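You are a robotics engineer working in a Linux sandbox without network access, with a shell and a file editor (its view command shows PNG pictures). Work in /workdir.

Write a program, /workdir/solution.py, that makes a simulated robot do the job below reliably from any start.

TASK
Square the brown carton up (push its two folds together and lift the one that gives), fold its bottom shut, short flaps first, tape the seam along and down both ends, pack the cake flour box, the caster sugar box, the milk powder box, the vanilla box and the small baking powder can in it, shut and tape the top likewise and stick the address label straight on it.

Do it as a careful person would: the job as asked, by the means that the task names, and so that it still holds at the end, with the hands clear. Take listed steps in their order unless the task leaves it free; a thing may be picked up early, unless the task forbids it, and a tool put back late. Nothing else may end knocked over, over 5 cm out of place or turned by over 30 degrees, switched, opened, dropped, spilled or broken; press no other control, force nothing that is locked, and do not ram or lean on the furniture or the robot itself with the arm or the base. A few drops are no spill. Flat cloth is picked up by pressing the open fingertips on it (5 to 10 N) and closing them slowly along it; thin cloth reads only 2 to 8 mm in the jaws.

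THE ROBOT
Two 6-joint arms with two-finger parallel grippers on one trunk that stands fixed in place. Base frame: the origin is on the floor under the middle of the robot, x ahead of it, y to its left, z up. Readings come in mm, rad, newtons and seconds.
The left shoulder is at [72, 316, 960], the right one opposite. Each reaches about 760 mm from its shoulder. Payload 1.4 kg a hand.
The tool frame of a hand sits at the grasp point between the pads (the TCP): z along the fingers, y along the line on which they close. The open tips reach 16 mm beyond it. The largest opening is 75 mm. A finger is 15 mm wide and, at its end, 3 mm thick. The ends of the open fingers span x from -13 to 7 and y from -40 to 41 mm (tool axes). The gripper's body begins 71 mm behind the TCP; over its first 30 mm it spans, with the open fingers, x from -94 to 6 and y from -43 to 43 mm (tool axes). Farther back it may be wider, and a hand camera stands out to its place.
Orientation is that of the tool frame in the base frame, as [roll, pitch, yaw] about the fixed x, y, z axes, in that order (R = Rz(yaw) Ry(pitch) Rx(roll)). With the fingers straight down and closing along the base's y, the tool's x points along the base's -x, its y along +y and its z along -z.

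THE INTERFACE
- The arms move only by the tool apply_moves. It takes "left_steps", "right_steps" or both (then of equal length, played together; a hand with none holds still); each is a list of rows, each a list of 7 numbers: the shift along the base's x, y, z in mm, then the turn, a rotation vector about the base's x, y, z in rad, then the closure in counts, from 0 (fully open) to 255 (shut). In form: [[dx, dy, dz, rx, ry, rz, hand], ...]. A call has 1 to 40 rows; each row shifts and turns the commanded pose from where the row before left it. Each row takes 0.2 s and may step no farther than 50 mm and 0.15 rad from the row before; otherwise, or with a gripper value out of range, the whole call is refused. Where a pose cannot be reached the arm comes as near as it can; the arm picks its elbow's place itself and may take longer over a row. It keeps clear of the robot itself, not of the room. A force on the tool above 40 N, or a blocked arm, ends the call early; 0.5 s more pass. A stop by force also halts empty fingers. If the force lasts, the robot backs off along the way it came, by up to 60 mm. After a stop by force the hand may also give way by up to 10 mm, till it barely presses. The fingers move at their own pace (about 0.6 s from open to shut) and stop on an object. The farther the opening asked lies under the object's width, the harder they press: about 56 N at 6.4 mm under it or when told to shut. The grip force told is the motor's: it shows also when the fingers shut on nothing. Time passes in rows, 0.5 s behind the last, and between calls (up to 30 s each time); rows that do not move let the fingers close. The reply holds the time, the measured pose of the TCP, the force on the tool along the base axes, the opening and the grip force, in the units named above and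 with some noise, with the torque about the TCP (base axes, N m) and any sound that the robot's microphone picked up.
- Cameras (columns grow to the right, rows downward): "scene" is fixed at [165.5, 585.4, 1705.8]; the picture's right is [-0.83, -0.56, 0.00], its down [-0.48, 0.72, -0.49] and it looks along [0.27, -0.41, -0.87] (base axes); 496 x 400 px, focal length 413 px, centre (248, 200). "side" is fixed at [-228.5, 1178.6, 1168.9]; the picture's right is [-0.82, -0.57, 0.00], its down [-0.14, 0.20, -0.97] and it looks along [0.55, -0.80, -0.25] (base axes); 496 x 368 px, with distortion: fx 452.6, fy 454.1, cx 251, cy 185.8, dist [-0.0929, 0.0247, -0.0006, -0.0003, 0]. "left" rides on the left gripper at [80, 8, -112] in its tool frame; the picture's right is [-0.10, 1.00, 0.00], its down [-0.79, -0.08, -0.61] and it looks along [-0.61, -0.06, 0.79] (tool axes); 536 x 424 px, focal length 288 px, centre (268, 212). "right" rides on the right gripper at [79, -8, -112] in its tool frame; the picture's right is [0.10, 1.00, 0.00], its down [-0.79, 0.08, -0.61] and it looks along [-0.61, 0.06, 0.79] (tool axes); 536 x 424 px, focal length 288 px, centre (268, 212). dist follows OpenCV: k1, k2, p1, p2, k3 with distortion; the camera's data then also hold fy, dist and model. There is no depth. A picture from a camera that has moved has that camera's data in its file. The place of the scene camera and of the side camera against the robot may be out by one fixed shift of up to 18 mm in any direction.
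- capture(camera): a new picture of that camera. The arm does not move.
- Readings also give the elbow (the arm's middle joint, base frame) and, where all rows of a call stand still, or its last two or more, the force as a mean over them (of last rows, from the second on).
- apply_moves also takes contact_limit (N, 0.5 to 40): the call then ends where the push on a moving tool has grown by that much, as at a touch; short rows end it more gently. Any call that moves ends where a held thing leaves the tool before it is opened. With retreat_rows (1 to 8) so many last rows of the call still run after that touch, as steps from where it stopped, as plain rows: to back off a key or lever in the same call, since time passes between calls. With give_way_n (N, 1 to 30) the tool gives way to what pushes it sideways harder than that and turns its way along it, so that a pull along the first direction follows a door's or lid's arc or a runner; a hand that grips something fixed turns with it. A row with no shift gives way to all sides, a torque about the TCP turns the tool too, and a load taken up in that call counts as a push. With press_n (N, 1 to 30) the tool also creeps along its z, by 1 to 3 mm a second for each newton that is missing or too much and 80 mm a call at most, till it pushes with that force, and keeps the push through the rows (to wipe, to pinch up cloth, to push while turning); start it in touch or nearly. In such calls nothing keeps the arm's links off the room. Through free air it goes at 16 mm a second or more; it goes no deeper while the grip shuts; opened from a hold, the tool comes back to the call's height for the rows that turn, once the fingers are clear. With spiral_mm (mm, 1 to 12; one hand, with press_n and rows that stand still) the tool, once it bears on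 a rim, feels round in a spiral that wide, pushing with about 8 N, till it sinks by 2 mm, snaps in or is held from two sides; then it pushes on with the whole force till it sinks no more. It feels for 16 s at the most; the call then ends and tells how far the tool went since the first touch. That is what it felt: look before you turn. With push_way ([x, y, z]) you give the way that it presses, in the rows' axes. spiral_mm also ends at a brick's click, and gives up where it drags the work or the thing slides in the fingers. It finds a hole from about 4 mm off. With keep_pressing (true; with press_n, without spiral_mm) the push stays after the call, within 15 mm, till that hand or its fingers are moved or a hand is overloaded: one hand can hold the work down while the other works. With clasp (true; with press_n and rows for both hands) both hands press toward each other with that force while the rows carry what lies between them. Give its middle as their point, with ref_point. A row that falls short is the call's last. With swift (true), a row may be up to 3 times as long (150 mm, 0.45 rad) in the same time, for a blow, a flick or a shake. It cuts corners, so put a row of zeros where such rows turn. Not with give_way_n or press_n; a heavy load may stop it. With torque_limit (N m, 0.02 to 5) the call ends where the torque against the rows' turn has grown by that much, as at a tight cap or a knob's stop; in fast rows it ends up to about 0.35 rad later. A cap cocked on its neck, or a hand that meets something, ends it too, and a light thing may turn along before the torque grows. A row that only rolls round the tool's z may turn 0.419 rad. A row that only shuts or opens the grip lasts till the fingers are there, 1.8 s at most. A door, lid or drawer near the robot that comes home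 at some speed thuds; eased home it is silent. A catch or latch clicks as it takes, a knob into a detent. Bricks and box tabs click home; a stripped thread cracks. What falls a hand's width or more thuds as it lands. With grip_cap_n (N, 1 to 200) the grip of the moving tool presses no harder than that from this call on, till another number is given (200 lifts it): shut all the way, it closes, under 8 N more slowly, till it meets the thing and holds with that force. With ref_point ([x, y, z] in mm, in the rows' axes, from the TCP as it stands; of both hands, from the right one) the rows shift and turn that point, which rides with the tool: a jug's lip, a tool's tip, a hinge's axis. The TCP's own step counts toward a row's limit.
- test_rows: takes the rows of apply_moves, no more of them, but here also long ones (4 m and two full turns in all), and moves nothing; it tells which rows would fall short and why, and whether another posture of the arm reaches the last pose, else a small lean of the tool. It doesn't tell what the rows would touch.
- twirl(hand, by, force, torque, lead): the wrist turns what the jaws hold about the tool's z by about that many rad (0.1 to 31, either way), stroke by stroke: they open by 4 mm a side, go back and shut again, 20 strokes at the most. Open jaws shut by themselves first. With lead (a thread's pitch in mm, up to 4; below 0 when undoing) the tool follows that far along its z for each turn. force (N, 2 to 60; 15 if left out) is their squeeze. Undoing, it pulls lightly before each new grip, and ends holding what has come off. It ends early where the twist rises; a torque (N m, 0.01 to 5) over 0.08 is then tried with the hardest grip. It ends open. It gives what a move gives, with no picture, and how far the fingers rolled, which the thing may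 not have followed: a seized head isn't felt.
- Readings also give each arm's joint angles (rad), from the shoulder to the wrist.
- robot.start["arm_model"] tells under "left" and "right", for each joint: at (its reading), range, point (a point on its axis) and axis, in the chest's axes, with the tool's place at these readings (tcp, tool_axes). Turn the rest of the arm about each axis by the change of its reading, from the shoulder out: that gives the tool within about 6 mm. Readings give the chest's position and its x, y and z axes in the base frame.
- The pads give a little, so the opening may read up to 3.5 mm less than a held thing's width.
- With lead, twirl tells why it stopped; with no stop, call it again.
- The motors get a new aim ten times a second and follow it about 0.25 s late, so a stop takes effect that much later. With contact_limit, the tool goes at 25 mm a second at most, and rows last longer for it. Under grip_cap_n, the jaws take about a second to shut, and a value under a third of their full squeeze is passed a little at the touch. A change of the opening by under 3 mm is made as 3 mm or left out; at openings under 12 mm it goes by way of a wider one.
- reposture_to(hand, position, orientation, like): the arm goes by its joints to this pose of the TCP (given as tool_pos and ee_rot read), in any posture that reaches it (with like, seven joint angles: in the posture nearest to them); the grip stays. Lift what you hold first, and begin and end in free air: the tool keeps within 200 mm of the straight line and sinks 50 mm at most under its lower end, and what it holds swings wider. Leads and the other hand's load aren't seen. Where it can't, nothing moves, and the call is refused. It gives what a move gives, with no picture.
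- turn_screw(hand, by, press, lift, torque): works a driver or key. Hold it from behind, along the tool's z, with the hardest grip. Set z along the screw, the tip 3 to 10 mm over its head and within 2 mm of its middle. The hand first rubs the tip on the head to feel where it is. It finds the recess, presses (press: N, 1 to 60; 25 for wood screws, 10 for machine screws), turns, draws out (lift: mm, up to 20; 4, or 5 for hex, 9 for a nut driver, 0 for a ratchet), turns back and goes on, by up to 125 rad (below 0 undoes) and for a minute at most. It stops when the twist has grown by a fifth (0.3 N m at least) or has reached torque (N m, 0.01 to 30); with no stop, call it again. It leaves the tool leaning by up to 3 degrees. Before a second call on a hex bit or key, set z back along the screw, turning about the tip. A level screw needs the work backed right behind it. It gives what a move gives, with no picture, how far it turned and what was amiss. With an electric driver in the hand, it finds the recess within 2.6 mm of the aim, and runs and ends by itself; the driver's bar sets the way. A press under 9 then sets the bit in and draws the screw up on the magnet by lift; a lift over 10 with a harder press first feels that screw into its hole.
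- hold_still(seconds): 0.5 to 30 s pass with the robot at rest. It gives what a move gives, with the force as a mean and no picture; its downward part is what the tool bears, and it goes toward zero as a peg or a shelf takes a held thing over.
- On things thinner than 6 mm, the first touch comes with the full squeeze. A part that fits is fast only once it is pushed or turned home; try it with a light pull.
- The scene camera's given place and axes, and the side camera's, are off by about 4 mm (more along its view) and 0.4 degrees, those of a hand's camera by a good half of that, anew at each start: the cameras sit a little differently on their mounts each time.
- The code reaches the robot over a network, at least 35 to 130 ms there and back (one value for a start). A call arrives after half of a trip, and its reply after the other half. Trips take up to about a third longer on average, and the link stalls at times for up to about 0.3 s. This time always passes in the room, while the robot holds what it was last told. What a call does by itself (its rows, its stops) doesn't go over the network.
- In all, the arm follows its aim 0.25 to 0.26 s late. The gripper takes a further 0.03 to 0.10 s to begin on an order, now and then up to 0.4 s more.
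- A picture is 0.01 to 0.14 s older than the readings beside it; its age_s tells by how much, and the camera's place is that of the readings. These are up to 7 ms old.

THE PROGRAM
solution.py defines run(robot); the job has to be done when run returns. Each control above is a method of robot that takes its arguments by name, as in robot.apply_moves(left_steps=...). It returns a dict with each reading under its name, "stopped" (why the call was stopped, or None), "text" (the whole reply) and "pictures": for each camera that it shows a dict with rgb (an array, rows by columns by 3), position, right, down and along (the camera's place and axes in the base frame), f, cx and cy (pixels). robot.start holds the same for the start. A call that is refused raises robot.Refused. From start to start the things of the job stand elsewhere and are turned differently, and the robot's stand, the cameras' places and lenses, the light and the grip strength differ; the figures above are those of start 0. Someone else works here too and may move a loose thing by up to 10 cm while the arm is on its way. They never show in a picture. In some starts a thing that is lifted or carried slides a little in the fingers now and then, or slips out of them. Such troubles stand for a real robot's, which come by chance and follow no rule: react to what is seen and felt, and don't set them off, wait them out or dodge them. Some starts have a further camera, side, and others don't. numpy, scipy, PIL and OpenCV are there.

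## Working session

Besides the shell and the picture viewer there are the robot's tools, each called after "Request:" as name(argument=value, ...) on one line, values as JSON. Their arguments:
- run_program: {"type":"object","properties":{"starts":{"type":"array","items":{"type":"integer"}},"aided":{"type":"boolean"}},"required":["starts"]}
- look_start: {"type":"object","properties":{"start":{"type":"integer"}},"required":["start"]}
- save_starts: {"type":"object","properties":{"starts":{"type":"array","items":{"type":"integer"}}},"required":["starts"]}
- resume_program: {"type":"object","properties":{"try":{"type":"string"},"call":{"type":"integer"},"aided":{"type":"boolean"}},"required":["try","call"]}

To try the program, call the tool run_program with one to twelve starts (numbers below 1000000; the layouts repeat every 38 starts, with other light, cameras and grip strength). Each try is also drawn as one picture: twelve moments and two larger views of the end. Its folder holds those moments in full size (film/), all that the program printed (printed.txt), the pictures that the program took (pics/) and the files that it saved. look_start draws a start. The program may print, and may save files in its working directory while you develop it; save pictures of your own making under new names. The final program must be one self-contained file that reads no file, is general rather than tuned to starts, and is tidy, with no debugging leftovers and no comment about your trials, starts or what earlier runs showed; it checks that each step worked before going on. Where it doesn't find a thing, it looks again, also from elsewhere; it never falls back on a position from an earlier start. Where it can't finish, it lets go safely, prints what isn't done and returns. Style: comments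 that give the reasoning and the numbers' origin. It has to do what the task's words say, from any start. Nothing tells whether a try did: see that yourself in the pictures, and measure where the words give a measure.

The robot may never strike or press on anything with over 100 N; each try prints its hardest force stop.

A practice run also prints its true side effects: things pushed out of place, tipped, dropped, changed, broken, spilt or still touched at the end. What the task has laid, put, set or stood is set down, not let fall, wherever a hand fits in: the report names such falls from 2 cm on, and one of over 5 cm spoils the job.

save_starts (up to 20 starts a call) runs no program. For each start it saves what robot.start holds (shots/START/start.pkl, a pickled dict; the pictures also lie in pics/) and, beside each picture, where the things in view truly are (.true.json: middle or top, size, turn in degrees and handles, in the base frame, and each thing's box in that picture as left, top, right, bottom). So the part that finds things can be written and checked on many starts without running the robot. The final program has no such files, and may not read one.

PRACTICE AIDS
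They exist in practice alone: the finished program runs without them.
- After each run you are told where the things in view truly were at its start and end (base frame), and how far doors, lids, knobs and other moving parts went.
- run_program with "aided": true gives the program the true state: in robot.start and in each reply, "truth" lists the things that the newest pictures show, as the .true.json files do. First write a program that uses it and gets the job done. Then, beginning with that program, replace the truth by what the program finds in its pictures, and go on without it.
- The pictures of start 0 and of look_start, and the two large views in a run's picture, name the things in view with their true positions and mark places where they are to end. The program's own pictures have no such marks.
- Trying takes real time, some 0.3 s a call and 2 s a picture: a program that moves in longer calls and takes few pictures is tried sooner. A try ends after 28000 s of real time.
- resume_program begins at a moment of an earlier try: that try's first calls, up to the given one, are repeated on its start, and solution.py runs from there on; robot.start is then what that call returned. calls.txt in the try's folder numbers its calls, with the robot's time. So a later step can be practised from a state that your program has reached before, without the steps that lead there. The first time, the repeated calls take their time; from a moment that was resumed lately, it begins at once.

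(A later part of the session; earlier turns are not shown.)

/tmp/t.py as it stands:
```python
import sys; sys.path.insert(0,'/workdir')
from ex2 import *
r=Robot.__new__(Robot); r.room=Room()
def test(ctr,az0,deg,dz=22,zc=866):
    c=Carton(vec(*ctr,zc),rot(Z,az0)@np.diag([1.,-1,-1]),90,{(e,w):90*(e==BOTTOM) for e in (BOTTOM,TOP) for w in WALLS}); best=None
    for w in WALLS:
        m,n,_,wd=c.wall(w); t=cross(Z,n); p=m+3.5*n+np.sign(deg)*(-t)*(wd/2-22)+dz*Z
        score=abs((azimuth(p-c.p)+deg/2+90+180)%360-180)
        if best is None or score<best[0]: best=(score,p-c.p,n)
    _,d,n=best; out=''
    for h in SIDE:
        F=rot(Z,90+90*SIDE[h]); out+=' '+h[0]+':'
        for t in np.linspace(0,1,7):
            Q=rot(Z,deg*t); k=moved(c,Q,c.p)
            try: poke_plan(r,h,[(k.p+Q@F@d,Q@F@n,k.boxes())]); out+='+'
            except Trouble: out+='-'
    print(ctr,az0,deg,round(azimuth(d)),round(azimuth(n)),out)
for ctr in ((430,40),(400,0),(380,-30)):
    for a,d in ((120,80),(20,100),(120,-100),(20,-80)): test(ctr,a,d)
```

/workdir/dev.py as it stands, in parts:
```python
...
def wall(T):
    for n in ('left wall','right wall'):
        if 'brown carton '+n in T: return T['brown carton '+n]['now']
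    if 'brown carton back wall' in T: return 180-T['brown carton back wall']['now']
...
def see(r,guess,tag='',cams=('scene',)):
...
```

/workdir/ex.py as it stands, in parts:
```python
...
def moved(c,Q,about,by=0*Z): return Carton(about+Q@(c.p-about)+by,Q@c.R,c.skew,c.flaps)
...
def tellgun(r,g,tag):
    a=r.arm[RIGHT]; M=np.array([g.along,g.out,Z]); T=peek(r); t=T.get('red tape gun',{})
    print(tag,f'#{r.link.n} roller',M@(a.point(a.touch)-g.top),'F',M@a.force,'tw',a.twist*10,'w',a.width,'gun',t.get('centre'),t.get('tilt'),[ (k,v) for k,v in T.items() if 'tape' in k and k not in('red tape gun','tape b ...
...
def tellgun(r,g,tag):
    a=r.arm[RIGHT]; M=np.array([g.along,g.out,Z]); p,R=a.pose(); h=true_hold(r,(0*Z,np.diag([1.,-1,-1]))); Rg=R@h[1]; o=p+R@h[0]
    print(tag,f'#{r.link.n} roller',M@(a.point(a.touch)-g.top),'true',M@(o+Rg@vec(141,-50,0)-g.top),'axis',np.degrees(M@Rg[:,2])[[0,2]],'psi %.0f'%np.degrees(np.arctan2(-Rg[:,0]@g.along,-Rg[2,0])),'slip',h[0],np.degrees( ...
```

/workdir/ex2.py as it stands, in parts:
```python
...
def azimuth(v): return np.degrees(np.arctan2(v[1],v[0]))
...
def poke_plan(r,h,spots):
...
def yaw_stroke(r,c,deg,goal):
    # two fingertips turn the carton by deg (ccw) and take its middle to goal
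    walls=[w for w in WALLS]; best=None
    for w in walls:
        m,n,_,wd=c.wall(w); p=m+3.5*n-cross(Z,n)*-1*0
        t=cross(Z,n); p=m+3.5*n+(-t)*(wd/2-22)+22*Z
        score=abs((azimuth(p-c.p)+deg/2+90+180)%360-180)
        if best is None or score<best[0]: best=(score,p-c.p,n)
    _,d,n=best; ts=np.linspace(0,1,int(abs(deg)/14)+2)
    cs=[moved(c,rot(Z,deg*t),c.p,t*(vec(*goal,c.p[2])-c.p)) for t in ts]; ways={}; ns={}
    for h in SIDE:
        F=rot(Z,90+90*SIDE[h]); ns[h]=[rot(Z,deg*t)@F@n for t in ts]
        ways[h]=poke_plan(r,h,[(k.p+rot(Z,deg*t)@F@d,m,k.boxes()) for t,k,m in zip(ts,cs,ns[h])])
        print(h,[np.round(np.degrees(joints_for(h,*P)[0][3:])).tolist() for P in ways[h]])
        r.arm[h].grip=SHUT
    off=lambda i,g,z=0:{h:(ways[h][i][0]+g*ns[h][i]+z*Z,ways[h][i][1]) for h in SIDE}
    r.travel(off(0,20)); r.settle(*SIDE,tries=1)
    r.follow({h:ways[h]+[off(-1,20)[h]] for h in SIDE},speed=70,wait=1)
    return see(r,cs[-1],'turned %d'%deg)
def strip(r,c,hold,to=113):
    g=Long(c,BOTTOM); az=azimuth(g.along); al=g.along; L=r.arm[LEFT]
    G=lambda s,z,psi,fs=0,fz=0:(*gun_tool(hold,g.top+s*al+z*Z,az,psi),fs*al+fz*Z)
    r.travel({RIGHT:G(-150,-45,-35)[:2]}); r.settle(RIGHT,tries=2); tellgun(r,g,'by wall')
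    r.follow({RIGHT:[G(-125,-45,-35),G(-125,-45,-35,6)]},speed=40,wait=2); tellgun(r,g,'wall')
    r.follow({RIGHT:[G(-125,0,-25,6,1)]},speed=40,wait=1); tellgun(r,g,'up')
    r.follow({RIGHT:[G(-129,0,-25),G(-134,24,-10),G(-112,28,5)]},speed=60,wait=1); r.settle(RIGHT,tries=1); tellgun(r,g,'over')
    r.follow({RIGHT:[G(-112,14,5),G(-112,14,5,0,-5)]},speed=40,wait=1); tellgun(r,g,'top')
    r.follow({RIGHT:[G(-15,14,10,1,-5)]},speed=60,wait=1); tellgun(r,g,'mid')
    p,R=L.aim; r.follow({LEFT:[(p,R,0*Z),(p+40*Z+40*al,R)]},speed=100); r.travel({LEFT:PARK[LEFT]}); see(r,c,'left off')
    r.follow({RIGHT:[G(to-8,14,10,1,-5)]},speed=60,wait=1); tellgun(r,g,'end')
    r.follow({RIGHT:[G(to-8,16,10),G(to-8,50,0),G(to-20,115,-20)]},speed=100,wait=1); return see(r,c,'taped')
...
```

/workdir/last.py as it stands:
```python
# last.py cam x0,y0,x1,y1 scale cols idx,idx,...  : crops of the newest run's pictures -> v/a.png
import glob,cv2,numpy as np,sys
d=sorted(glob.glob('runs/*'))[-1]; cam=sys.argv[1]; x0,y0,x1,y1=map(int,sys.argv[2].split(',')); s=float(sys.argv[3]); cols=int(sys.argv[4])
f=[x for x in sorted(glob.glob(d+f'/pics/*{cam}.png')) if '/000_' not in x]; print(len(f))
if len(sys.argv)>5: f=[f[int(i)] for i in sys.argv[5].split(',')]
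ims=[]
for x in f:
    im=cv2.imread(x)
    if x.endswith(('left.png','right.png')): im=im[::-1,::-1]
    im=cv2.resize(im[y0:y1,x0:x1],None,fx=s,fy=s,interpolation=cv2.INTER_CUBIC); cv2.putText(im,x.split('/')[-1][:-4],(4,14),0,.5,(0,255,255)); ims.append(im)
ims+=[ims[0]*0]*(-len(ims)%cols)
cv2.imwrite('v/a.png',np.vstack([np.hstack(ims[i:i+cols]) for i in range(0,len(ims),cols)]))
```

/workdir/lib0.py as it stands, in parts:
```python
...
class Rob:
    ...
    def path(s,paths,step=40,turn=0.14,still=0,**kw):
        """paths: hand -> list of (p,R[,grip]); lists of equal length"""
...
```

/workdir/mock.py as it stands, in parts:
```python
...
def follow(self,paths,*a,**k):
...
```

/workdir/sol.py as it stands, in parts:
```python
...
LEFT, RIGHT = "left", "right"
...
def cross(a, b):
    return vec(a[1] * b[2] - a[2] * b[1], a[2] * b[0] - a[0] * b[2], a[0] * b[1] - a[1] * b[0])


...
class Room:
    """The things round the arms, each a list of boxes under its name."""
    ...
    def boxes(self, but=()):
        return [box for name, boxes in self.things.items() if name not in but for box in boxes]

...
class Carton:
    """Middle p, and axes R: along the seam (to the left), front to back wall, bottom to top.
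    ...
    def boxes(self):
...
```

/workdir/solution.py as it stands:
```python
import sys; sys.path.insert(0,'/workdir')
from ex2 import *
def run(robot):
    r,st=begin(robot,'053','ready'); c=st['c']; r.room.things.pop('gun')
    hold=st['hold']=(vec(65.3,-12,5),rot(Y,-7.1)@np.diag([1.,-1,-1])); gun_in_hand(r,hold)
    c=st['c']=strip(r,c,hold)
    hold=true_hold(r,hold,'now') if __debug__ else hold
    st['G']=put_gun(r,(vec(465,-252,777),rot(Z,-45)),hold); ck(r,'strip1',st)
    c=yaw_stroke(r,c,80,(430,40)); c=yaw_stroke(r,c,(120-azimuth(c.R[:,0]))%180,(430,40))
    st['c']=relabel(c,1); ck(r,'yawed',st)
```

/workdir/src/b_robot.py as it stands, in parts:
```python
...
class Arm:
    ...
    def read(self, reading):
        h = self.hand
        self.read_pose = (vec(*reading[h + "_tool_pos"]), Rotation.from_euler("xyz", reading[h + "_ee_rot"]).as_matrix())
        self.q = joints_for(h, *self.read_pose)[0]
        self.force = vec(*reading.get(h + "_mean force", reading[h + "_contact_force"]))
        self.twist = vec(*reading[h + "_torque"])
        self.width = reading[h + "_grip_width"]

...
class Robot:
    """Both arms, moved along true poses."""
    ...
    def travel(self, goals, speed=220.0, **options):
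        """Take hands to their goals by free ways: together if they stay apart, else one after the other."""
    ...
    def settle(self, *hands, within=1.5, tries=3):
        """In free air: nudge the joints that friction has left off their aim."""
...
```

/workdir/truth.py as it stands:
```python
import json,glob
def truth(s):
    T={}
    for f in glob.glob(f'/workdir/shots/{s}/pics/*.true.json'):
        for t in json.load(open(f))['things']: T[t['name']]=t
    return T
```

```bash
cd /workdir && sed -i 's/np.sign(deg)\*(-t)/np.sign(deg)*t/' /tmp/t.py && python3 /tmp/t.py; python3 - <<'E'
s=open('/workdir/ex2.py').read()
s=s.replace("m,n,_,wd=c.wall(w); p=m+3.5*n-cross(Z,n)*-1*0\n        t=cross(Z,n); p=m+3.5*n+(-t)*(wd/2-22)+22*Z","m,n,_,wd=c.wall(w); p=m+3.5*n+np.sign(deg)*cross(Z,n)*(wd/2-22)+22*Z")
open('/workdir/ex2.py','w').write(s)
E
python3 -O mock.py 1 | tail -12
```

```text
(430, 40) 120 80 -102 -150  l:+++++++ r:+++++++
(430, 40) 20 100 -135 -160  l:+++++++ r:+++++++
(430, 40) 120 -100 -18 30  l:+++++++ r:--+++++
(430, 40) 20 -80 -5 20  l:+++++++ r:--+++++
(400, 0) 120 80 -102 -150  l:+++++++ r:+++++++
(400, 0) 20 100 -135 -160  l:+++++++ r:+++++++
(400, 0) 120 -100 -18 30  l:+++++++ r:--+++++
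(400, 0) 20 -80 -5 20  l:+++++++ r:--+++++
(380, -30) 120 80 -102 -150  l:+++++++ r:+++++++
(380, -30) 20 100 -135 -160  l:+++++++ r:+++++++
(380, -30) 120 -100 -18 30  l:+++++++ r:--+++++
(380, -30) 20 -80 -5 20  l:+++++++ r:--+++++
== CK strip1 call 229 t 0.0
left [[53.0, 30.0, 79.0], [50.0, 31.0, 78.0], [46.0, 31.0, 78.0], [40.0, 30.0, 81.0], [32.0, 30.0, 86.0], [25.0, 30.0, 64.0], [14.0, 31.0, 74.0]]
right [[-27.0, 51.0, 93.0], [-24.0, 50.0, 91.0], [-21.0, 48.0, 89.0], [-18.0, 49.0, 89.0], [-16.0, 50.0, 91.0], [-15.0, 51.0, 92.0], [-13.0, 53.0, 94.0]]
   near travel 348 {'l|carton': 3, 'r|carton': 4}
   near yaw_stroke 45 {'l|carton': -2, 'r|carton': -2}
turned 80
left [[55.0, 30.0, 87.0], [56.0, 30.0, 82.0], [55.0, 31.0, 78.0], [54.0, 31.0, 76.0], [51.0, 31.0, 75.0], [47.0, 31.0, 75.0], [43.0, 30.0, 49.0], [35.0, 30.0, 54.0], [25.0, 30.0, 62.0]]
right [[-37.0, 59.0, 99.0], [-33.0, 54.0, 95.0], [-29.0, 51.0, 92.0], [-25.0, 47.0, 88.0], [-22.0, 47.0, 87.0], [-19.0, 47.0, 87.0], [-17.0, 48.0, 88.0], [-14.0, 49.0, 90.0], [-12.0, 50.0, 92.0]]
   near yaw_stroke 45 {'l|carton': -2, 'r|carton': -2}
turned 99
== CK yawed call 229 t 0.0
```

Request:
resume_program(try="053_start36", call=220, aided=true)

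```text
start 36: the program crashed; ended at 432 s after 38 calls; force stops 0; side effects: kit carton back is still touched; picture: runs/058_start36/film.png
truly, at the start (base frame, mm): brown carton middle [423.0, 95.0, 742.0], turned -88.0 degrees; cake flour box middle [457.0, 333.0, 764.0], turned -170.0 degrees; brown carton inside top [379.0, 94.0, 818.0], turned -88.0 degrees; caster sugar box middle [442.0, 417.0, 761.0], turned -170.0 degrees; milk powder box middle [472.0, 500.0, 759.0], turned -170.0 degrees; vanilla box middle [455.0, 566.0, 758.0], turned -170.0 degrees; small baking powder can middle [365.0, 514.0, 764.0], turned -170.0 degrees; address label middle [393.0, -417.0, 823.0], turned -88.0 degrees; brown carton back bottom flap middle [338.0, -57.0, 751.0], turned to 0.0 degrees (shut 90.0, open 0.0); brown carton front bottom flap middle [334.0, 92.0, 742.0], turned to 0.0 degrees (shut 90.0, open 0.0); brown carton left bottom flap middle [337.0, 128.0, 748.0], turned to 0.0 degrees (shut 90.0, open 0.0); brown carton back wall middle [427.0, -55.0, 751.0], turned to 178.0 degrees (shut 90.0, open 0.0); brown carton left wall middle [422.0, 130.0, 748.0], turned to 2.0 degrees (shut 90.0, open 0.0); brown carton back top flap middle [516.0, -53.0, 751.0], turned to 0.0 degrees (shut 90.0, open 0.0); brown carton front top flap middle [512.0, 97.0, 742.0], turned to 0.0 degrees (shut 90.0, open 0.0); brown carton left top flap middle [507.0, 132.0, 748.0], turned to 0.0 degrees (shut 90.0, open 0.0)
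truly, at the end (base frame, mm): brown carton middle [249.0, 36.0, 866.0], turned -45.0 degrees; cake flour box middle [453.0, 353.0, 764.0], turned -173.0 degrees; brown carton inside top [303.0, 90.0, 911.0], turned -45.0 degrees; caster sugar box middle [442.0, 437.0, 761.0], turned -172.0 degrees; milk powder box middle [476.0, 519.0, 759.0], turned -172.0 degrees; vanilla box middle [462.0, 586.0, 758.0], turned -172.0 degrees; small baking powder can middle [369.0, 538.0, 764.0], turned -172.0 degrees; address label middle [393.0, -417.0, 823.0], turned -88.0 degrees; brown carton back wall middle [362.0, 140.0, 867.0], turned to 92.3 degrees (shut 90.0, open 0.0); brown carton back bottom flap middle [334.0, 113.0, 917.0], turned to 90.0 degrees (shut 90.0, open 0.0); brown carton back top flap middle [360.0, 138.0, 778.0], turned to 5.0 degrees (shut 90.0, open 0.0); brown carton left bottom flap middle [252.0, 139.0, 913.0], turned to 89.7 degrees (shut 90.0, open 0.0); brown carton right bottom flap middle [358.0, 37.0, 914.0], turned to 89.7 degrees (shut 90.0, open 0.0); brown carton front bottom flap middle [276.0, 63.0, 917.0], turned to 90.0 degrees (shut 90.0, open 0.0); brown carton left wall middle [227.0, 167.0, 866.0], turned to 87.7 degrees (shut 90.0, open 0.0); brown carton right wall middle [384.0, 9.0, 867.0], turned to 87.7 degrees (shut 90.0, open 0.0)
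truly, parts that move: brown carton back bottom flap turns from 90 (shut) to 0 (open) degrees: 0 at the start, 0 to 90.3 on the way, 90 at the end; brown carton front bottom flap turns from 90 (shut) to 0 (open) degrees: 0 at the start, 0 to 90.3 on the way, 90 at the end; brown carton left bottom flap turns from 90 (shut) to 0 (open) degrees: 0 at the start, 0 to 90.1 on the way, 89.7 at the end; brown carton back wall turns from 90 (shut) to 0 (open) degrees: 178 at the start, 92.3 to 178 on the way, 92.3 at the end; brown carton left wall turns from 90 (shut) to 0 (open) degrees: 2 at the start, 2 to 87.7 on the way, 87.7 at the end; brown carton back top flap turns from 90 (shut) to 0 (open) degrees: 0 at the start, 0 to 5.5 on the way, 5 at the end; brown carton front top flap turns from 90 (shut) to 0 (open) degrees: 0 at the start, 0 to 0 on the way, 0 at the end; brown carton left top flap turns from 90 (shut) to 0 (open) degrees: 0 at the start, 0 to 1.4 on the way, 1.4 at the end
Traceback (most recent call last):
  File "solution.py", line 9, in run
    c=yaw_stroke(r,c,80,(430,40)); c=yaw_stroke(r,c,(120-azimuth(c.R[:,0]))%180,(430,40))
                                     ~~~~~~~~~~^^^^^^^^^^^^^^^^^^^^^^^^^^^^^^^^^^^^^^^^^^
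  File "/workdir/ex2.py", line 40, in yaw_stroke
    ways[h]=poke_plan(r,h,[(k.p+rot(Z,deg*t)@F@d,m,k.boxes()) for t,k,m in zip(ts,cs,ns[h])])
            ~~~~~~~~~^^^^^^^^^^^^^^^^^^^^^^^^^^^^^^^^^^^^^^^^^^^^^^^^^^^^^^^^^^^^^^^^^^^^^^^^
  File "/workdir/ex2.py", line 19, in poke_plan
    if not found: raise Trouble(f'no way for the {h} fingers to {np.round(p)}')
                  ^^^^^^^^^^^^^^^^^^^^^^^^^^^^^^^^^^^^^^^^^^^^^^^^^^^^^^^^^^^^^
sol.Trouble: no way for the left fingers to [408.  32. 888.]
```

```bash
cd /workdir; cat $(ls -d runs/*|tail -1)/log.txt
```

```text
by wall #224 roller [-150.1   -3.1  -49. ] true [-152.7    0.1  -50.2] axis [-1.5  0.4] psi -35 slip [ 63.9 -14.4  10.3] [-6.6 -0.2] F [ 0.3 -0.7 -7.7]
   ! 225 apply_moves heard: rip
wall #226 roller [-124.1   -3.2  -46.7] true [-126.7   -3.5  -47.9] axis [-1.7  1.4] psi -35 slip [ 64.4 -14.7   8.3] [-6.  -0.1] F [-8.2  4.3 -4.5]
   ! 227 apply_moves heard: rip, rip
up #228 roller [-67.4 -18.8  21.1] true [-61.1 -21.2  19.7] axis [-7.8  1.4] psi -31 slip [69.9 -8.   7.6] [-6.   0.3] F [ 1.   1.2 -6.4]
over #231 roller [-112.6   -1.7   29.9] true [-116.2   -0.6   30.7] axis [-1.3  0.1] psi 6 slip [ 63.8 -13.2   6.5] [-7.3 -1.1] F [-0.1  1.8 -1.9]
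   ! 232 apply_moves heard: snap
top #233 roller [-116.6  -46.3  -29. ] true [-121.1  -47.5  -30.4] axis [-0.8  9.6] psi 7 slip [ 66.8 -14.9   6.1] [-6.8 -0.6] F [-0.2  0.2 -1.7]
mid #235 roller [-105.9  -56.1  -22.7] true [-119.2  -58.9  -24.2] axis [ 5.9 10.2] psi 25 slip [ 70.6 -18.9   5.7] [-7.2 -2. ] F [-9.8 -4.5 -7.4]
left off #238 p [401.  129.2 866.2] az 113 el 0 pitch -90 skew 87.6 bf=90 br=90 bb=90 bl=90 tf=4 res 0.6/4
end #240 roller [ 75.7 -42.  -24.3] true [ 69.1 -46.4 -30.6] axis [-0.8  8.5] psi 18 slip [ 72.9 -13.5   3.5] [-7.2 -1.3] F [-4.7 -5.4 -5.7]
taped #242 p [364.5 150.5 866.3] az 98 el 0 pitch -90 skew 87.7 bf=90 br=90 bb=90 bl=90 tf=4 tl=1 res 0.5/5
now hold [72.1 -9.   2.7] [ 0.1 -6.5 -0.4] tilt 90 89.4
over board r p=[ 408.8 -206.8  785.6] err=[0.8 0.3 0.2] rot=[ 0.3 -0.2 -0. ] F=[ 0.5  1.4 -1.1] w=21.9
down r p=[ 411.2 -208.   775.3] err=[ 3.2 -0.9  5.9] rot=[-0.1 -1.1 -0.5] F=[-1.3  0.9  2.4] w=21.9
gun [ 475. -248.  777.] -46.0 meant [ 465. -252.  777.] -45.0
== CK strip1 call 254 t 416.2
left [[70.0, 46.0, 13.0], [67.0, 46.0, 13.0], [64.0, 46.0, 15.0], [59.0, 46.0, 17.0], [53.0, 45.0, 22.0], [46.0, 45.0, 29.0], [38.0, 45.0, 37.0]]
right [[-26.0, 90.0, -30.0], [-30.0, 80.0, -36.0], [-28.0, 72.0, -41.0], [-26.0, 66.0, -45.0], [-19.0, 60.0, -20.0], [-14.0, 55.0, 7.0], [-10.0, 54.0, 5.0]]
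turned 80 #258 p [289.2  76.8 866.6] az 135 el -0 pitch -90 skew 87.7 bf=90 br=90 bb=90 bl=90 tf=4 tb=5 tl=1 res 0.6/5
```

```bash
cd /workdir && ls runs/058_start36/pics | head -40; python3 last.py scene 100,60,400,330 1.3 4 0,1,2,3,4,5,6,7
```

```text
269_scene.json
269_scene.png
271_scene.json
271_scene.png
273_scene.json
273_scene.png
276_scene.json
276_scene.png
278_scene.json
278_scene.png
280_scene.json
280_scene.png
283_scene.json
283_scene.png
285_scene.json
285_scene.png
287_scene.json
287_scene.png
288_scene.json
288_scene.png
297_scene.json
297_scene.png
298_right.json
298_right.png
303_scene.json
303_scene.png
12
```

View /workdir/v/a.png

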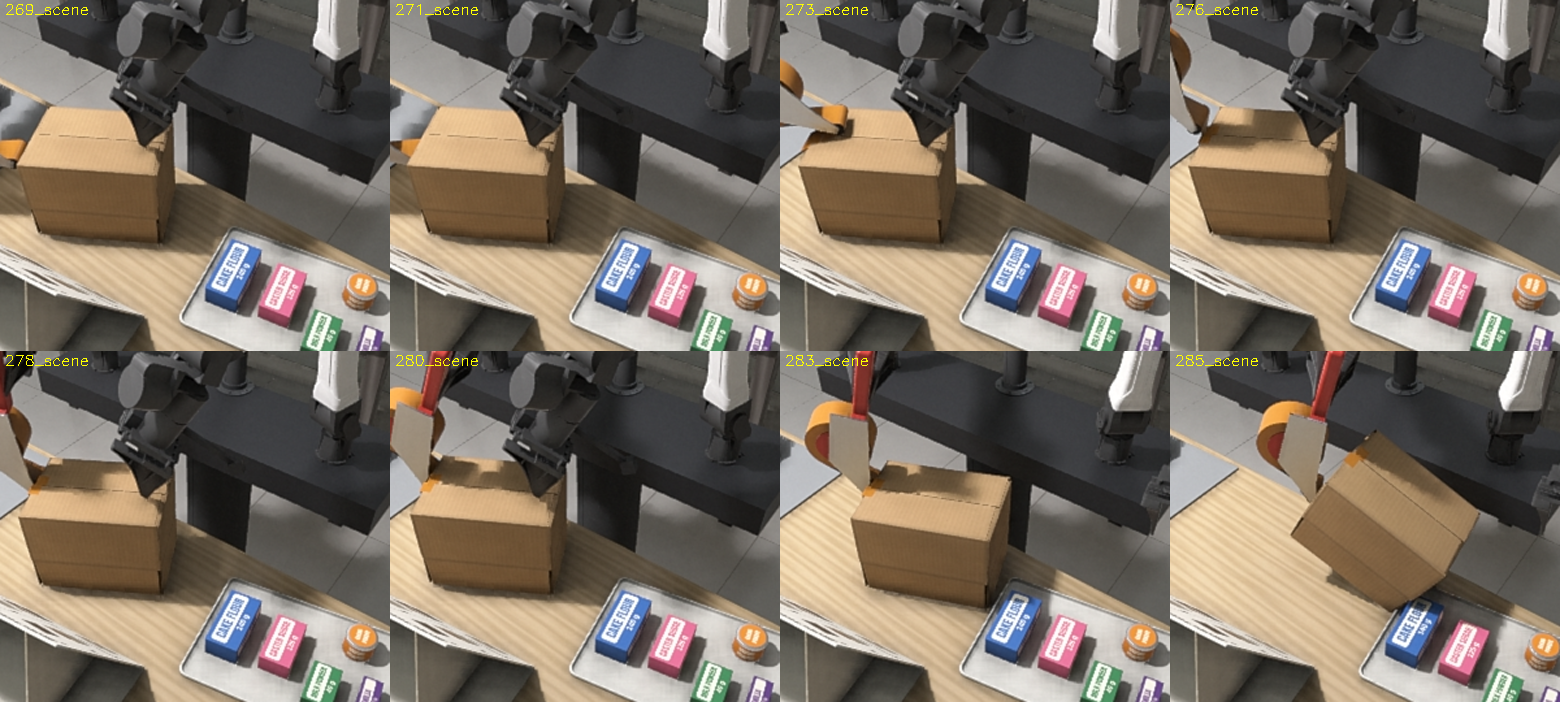

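```bash
cd /workdir && python3 - <<'E'
s=open('/workdir/ex2.py').read()
a=s.index("    r.travel({RIGHT:G(-150,-45,-35)[:2]})"); b=s.index("    r.follow({RIGHT:[G(-15,14,10,1,-5)]}")
s=s[:a]+'''    H=L.aim; down=L.push; brace=lambda f:(*H,down-f*al)
    r.travel({RIGHT:G(-150,-48,-35)[:2]}); r.settle(RIGHT,tries=2)
    r.follow({RIGHT:[G(-125,-48,-35),G(-125,-48,-35,6)],LEFT:[brace(0),brace(3)]},speed=40,wait=2); tellgun(r,g,'wall')
    r.follow({RIGHT:[G(-125,-12,-35,6,.5)]},speed=40,wait=1); tellgun(r,g,'up')
    r.follow({RIGHT:[G(-127,-12,-35),G(-138,0,-30),G(-132,26,-15),G(-100,28,5)],LEFT:[brace(0)]*4},speed=60,wait=1); r.settle(RIGHT,tries=1); see(r,c,'over')
    r.follow({RIGHT:[G(-100,10,5)]},speed=40,wait=1); tellgun(r,g,'touch')
    r.follow({RIGHT:[G(-100,14,5,0,-5)]},speed=40,wait=1); tellgun(r,g,'top')
'''+s[b:]
open('/workdir/ex2.py','w').write(s)
E
python3 -O mock.py
```

```text
MOCK OK calls 23 robot s 66 cpu 5.7
```

Request:
resume_program(try="053_start36", call=220, aided=true)

```text
start 36: the program crashed; ended at 435 s after 39 calls; force stops 0; side effects: none; picture: runs/059_start36/film.png
truly, at the start (base frame, mm): brown carton middle [423.0, 95.0, 742.0], turned -88.0 degrees; cake flour box middle [457.0, 333.0, 764.0], turned -170.0 degrees; brown carton inside top [379.0, 94.0, 818.0], turned -88.0 degrees; caster sugar box middle [442.0, 417.0, 761.0], turned -170.0 degrees; milk powder box middle [472.0, 500.0, 759.0], turned -170.0 degrees; vanilla box middle [455.0, 566.0, 758.0], turned -170.0 degrees; small baking powder can middle [365.0, 514.0, 764.0], turned -170.0 degrees; address label middle [393.0, -417.0, 823.0], turned -88.0 degrees; brown carton back bottom flap middle [338.0, -57.0, 751.0],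 turned to 0.0 degrees (shut 90.0, open 0.0); brown carton front bottom flap middle [334.0, 92.0, 742.0], turned to 0.0 degrees (shut 90.0, open 0.0); brown carton left bottom flap middle [337.0, 128.0, 748.0], turned to 0.0 degrees (shut 90.0, open 0.0); brown carton back wall middle [427.0, -55.0, 751.0], turned to 178.0 degrees (shut 90.0, open 0.0); brown carton left wall middle [422.0, 130.0, 748.0], turned to 2.0 degrees (shut 90.0, open 0.0); brown carton back top flap middle [516.0, -53.0, 751.0], turned to 0.0 degrees (shut 90.0, open 0.0); brown carton front top flap middle [512.0, 97.0, 742.0], turned to 0.0 degrees (shut 90.0, open 0.0); brown carton left top flap middle [507.0, 132.0, 748.0], turned to 0.0 degrees (shut 90.0, open 0.0)
truly, at the end (base frame, mm): brown carton middle [484.0, -16.0, 866.0], turned 17.0 degrees; cake flour box middle [457.0, 333.0, 764.0], turned -170.0 degrees; brown carton inside top [462.0, 57.0, 911.0], turned 17.0 degrees; caster sugar box middle [442.0, 417.0, 761.0], turned -170.0 degrees; milk powder box middle [472.0, 500.0, 759.0], turned -170.0 degrees; vanilla box middle [455.0, 566.0, 758.0], turned -170.0 degrees; small baking powder can middle [365.0, 514.0, 764.0], turned -170.0 degrees; address label middle [393.0, -417.0, 823.0], turned -88.0 degrees; brown carton front bottom flap middle [473.0, 20.0, 917.0], turned to 90.3 degrees (shut 90.0, open 0.0); brown carton left wall middle [357.0, 26.0, 866.0], turned to 87.6 degrees (shut 90.0, open 0.0); brown carton right bottom flap middle [535.0, 81.0, 913.0], turned to 90.0 degrees (shut 90.0, open 0.0); brown carton left bottom flap middle [394.0, 35.0, 913.0], turned to 90.0 degrees (shut 90.0, open 0.0); brown carton back wall middle [445.0, 132.0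, 866.0], turned to 92.4 degrees (shut 90.0, open 0.0); brown carton right wall middle [572.0, 90.0, 866.0], turned to 87.6 degrees (shut 90.0, open 0.0); brown carton back bottom flap middle [456.0, 96.0, 917.0], turned to 90.3 degrees (shut 90.0, open 0.0); brown carton front top flap middle [483.0, -13.0, 778.0], turned to 5.4 degrees (shut 90.0, open 0.0)
truly, parts that move: brown carton back bottom flap turns from 90 (shut) to 0 (open) degrees: 0 at the start, 0 to 90.3 on the way, 90.3 at the end; brown carton front bottom flap turns from 90 (shut) to 0 (open) degrees: 0 at the start, 0 to 90.3 on the way, 90.3 at the end; brown carton left bottom flap turns from 90 (shut) to 0 (open) degrees: 0 at the start, 0 to 90.1 on the way, 90 at the end; brown carton back wall turns from 90 (shut) to 0 (open) degrees: 178 at the start, 92.4 to 178 on the way, 92.4 at the end; brown carton left wall turns from 90 (shut) to 0 (open) degrees: 2 at the start, 2 to 87.6 on the way, 87.6 at the end; brown carton back top flap turns from 90 (shut) to 0 (open) degrees: 0 at the start, 0 to 5.8 on the way, 5.8 at the end; brown carton front top flap turns from 90 (shut) to 0 (open) degrees: 0 at the start, 0 to 5.5 on the way, 5.4 at the end; brown carton left top flap turns from 90 (shut) to 0 (open) degrees: 0 at the start, 0 to 0 on the way, -0 at the end
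Traceback (most recent call last):
  File "solution.py", line 9, in run
    c=yaw_stroke(r,c,80,(430,40)); c=yaw_stroke(r,c,(120-azimuth(c.R[:,0]))%180,(430,40))
                                     ~~~~~~~~~~^^^^^^^^^^^^^^^^^^^^^^^^^^^^^^^^^^^^^^^^^^
  File "/workdir/ex2.py", line 40, in yaw_stroke
    ways[h]=poke_plan(r,h,[(k.p+rot(Z,deg*t)@F@d,m,k.boxes()) for t,k,m in zip(ts,cs,ns[h])])
            ~~~~~~~~~^^^^^^^^^^^^^^^^^^^^^^^^^^^^^^^^^^^^^^^^^^^^^^^^^^^^^^^^^^^^^^^^^^^^^^^^
  File "/workdir/ex2.py", line 19, in poke_plan
    if not found: raise Trouble(f'no way for the {h} fingers to {np.round(p)}')
                  ^^^^^^^^^^^^^^^^^^^^^^^^^^^^^^^^^^^^^^^^^^^^^^^^^^^^^^^^^^^^^
sol.Trouble: no way for the left fingers to [544. 131. 888.]
```

```bash
cd /workdir; cat $(ls -d runs/*|tail -1)/log.txt;  python3 last.py scene 100,60,400,330 1.3 4
```

```text
wall #225 roller [-123.8   -1.4  -49.1] true [-126.8   -0.8  -50.6] axis [-1.4  1. ] psi -35 slip [ 64.2 -14.8   8.4] [-6.3 -0.2] F [-8.4  4.3 -4.1]
   ! 226 apply_moves heard: rip
up #227 roller [-124.1   -1.   -13.9] true [-126.3   -1.9  -15.6] axis [-1.5  0.9] psi -35 slip [ 65.1 -14.8   7.7] [-6. -0.] F [-5.6 -1.7 -8.2]
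over #230 p [439.6  42.3 866.2] az 120 el -0 pitch -90 skew 87.6 bf=90 br=90 bb=90 bl=90 tf=4 res 0.4/5
touch #232 roller [-100.7   -4.3   13.7] true [-100.1   -1.6   15. ] axis [-1.4 -0.2] psi 6 slip [ 63.3 -10.3   7. ] [-7.8 -0.6] F [-0.4  1.9 -1.5]
   ! 233 apply_moves heard: rip
top #234 roller [-99.2  -5.2  14.1] true [-101.    -5.1   13.9] axis [-1.4  0.6] psi 6 slip [ 64.9 -11.6   6.2] [-7.1 -0.9] F [ 1.1 -4.  -2.4]
   ! 235 apply_moves heard: rip
mid #236 roller [-12.9  -7.7  15.6] true [-17.3 -10.2  14.3] axis [-2.2  1.1] psi 11 slip [ 66.7 -13.8   4. ] [-7. -1.] F [-2.2 -4.3 -2.5]
left off #239 p [439.8  42.2 866.2] az 120 el -0 pitch -90 skew 87.6 bf=90 br=90 bb=90 bl=90 tf=4 res 0.5/4
   ! 240 apply_moves heard: rip, rip
end #241 roller [108.1  -6.1  18. ] true [101.3 -11.1  14.2] axis [-2.2  0.6] psi 11 slip [ 69.4 -14.2   1.7] [-7.  -1.6] F [-3.5 -4.1 -2.6]
   ! 242 apply_moves heard: snap
taped #243 p [439.8  42.2 866.2] az 120 el -0 pitch -90 skew 87.6 bf=90 br=90 bb=90 bl=90 tf=4 res 0.5/4
now hold [72.9 -9.4  2.4] [ 0.1 -6.5 -0.6] tilt 90 89.4
over board r p=[ 409.  -205.7  785.4] err=[1.6 1.  0.3] rot=[ 0.3 -0.   0. ] F=[-3.6 -1.3 -3.1] w=21.9
down r p=[ 409.6 -205.1  775.9] err=[2.2 1.6 6.8] rot=[ 0.3 -0.3 -0.5] F=[-0.7  0.4  3. ] w=21.9
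gun [ 473. -245.  777.] -46.0 meant [ 465. -252.  777.] -45.0
== CK strip1 call 255 t 418.6
left [[53.0, 30.0, 79.0], [50.0, 31.0, 78.0], [46.0, 31.0, 78.0], [40.0, 30.0, 81.0], [32.0, 30.0, 86.0], [24.0, 30.0, 64.0], [14.0, 31.0, 74.0]]
right [[-27.0, 51.0, 92.0], [-24.0, 50.0, 91.0], [-20.0, 48.0, 89.0], [-18.0, 49.0, 89.0], [-16.0, 50.0, 91.0], [-15.0, 51.0, 93.0], [-13.0, 53.0, 94.0]]
turned 80 #259 p [448.6  47.1 866.3] az -163 el -0 pitch -90 skew 87.6 bf=90 br=90 bb=90 bl=90 tf=5 res 0.6/5
12
```

View /workdir/v/a.png

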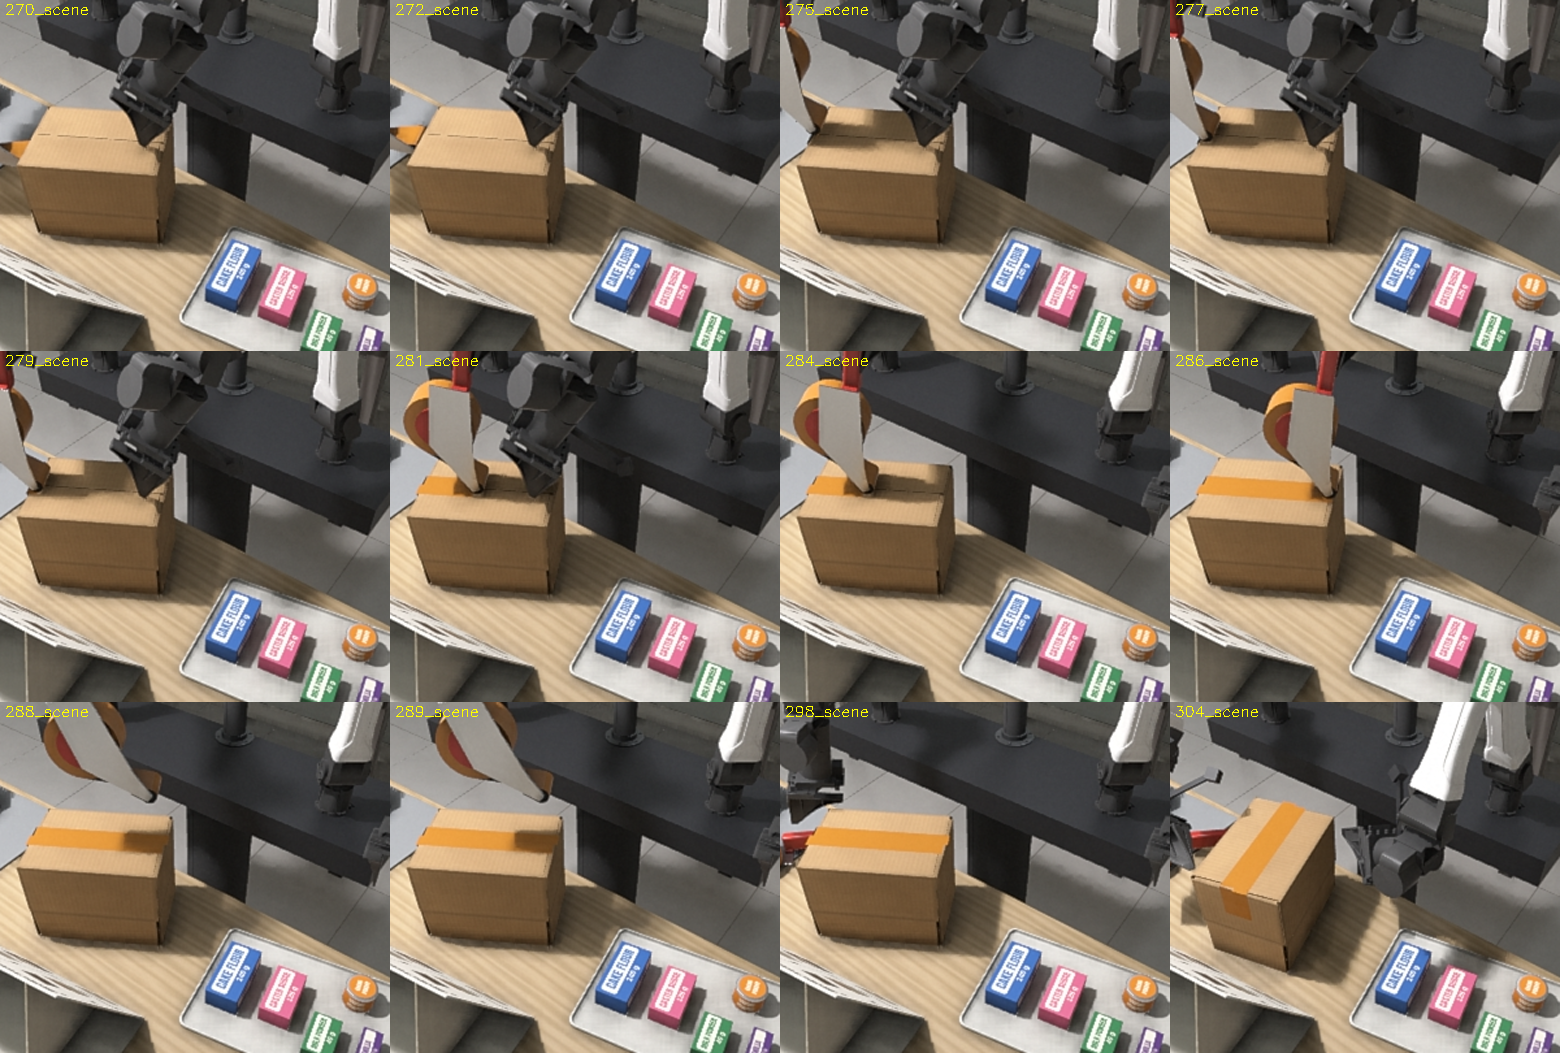

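```bash
cd /workdir
cat > /tmp/t.py <<'E'
import sys; sys.path.insert(0,'/workdir')
from ex2 import *
r=Robot.__new__(Robot); r.room=Room()
def test(ctr,zc):
    out=''
    for w in (FRONT,LEFT):
        out+='  '+w[0]+':'
        for ang in range(-150,21,15):
            c=Carton(vec(*ctr,zc),np.diag([1.,-1,-1]),90,{(e,w):90*(e==BOTTOM or zc<800) for e in (BOTTOM,TOP) for w in WALLS})
            m,n,_,wd=c.wall(w); d=m+3.5*n+cross(Z,n)*(wd/2-22)+22*Z-c.p
            Q=rot(Z,ang-azimuth(d)); k=moved(c,Q,c.p); ok=0
            for i,h in enumerate(SIDE):
                F=rot(Z,90+90*SIDE[h])
                try: poke_plan(r,h,[(k.p+Q@F@d,Q@F@n,k.boxes())])
                except Trouble: ok+=1+i
            out+='+LRX'[ok]
    print(ctr,zc,out)
print(list(range(-150,21,15)))
for zc in (866,794):
  for ctr in ((450,40),(420,40),(390,0),(360,-60),(420,-80),(420,120),(480,0)): test(ctr,zc)
E
python3 /tmp/t.py
```

```text
[-150, -135, -120, -105, -90, -75, -60, -45, -30, -15, 0, 15]
(450, 40) 866   f:LL+++++++++R  l:L++++++++RRR
(420, 40) 866   f:LL++++++++++  l:++++++++++RR
(390, 0) 866   f:LL++++++++++  l:+++++++++++R
(360, -60) 866   f:LL++++++++++  l:+++++++++++R
(420, -80) 866   f:LL++++++++++  l:++++++++++RR
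(420, 120) 866   f:LL+++++++++R  l:L+++++++++RR
(480, 0) 866   f:LL+++++++++R  l:L++++++++RRR
(450, 40) 794   f:LL+++++++++R  l:L++++++++RRR
(420, 40) 794   f:LL++++++++++  l:++++++++++RR
(390, 0) 794   f:LL++++++++++  l:R++++++++++R
(360, -60) 794   f:LL++++++++++  l:R+++++++++LX
(420, -80) 794   f:LL++++++++++  l:++++++++++RR
(420, 120) 794   f:LL+++++++++R  l:++++++++++RR
(480, 0) 794   f:LL+++++++++R  l:LL+++++++RRR
```

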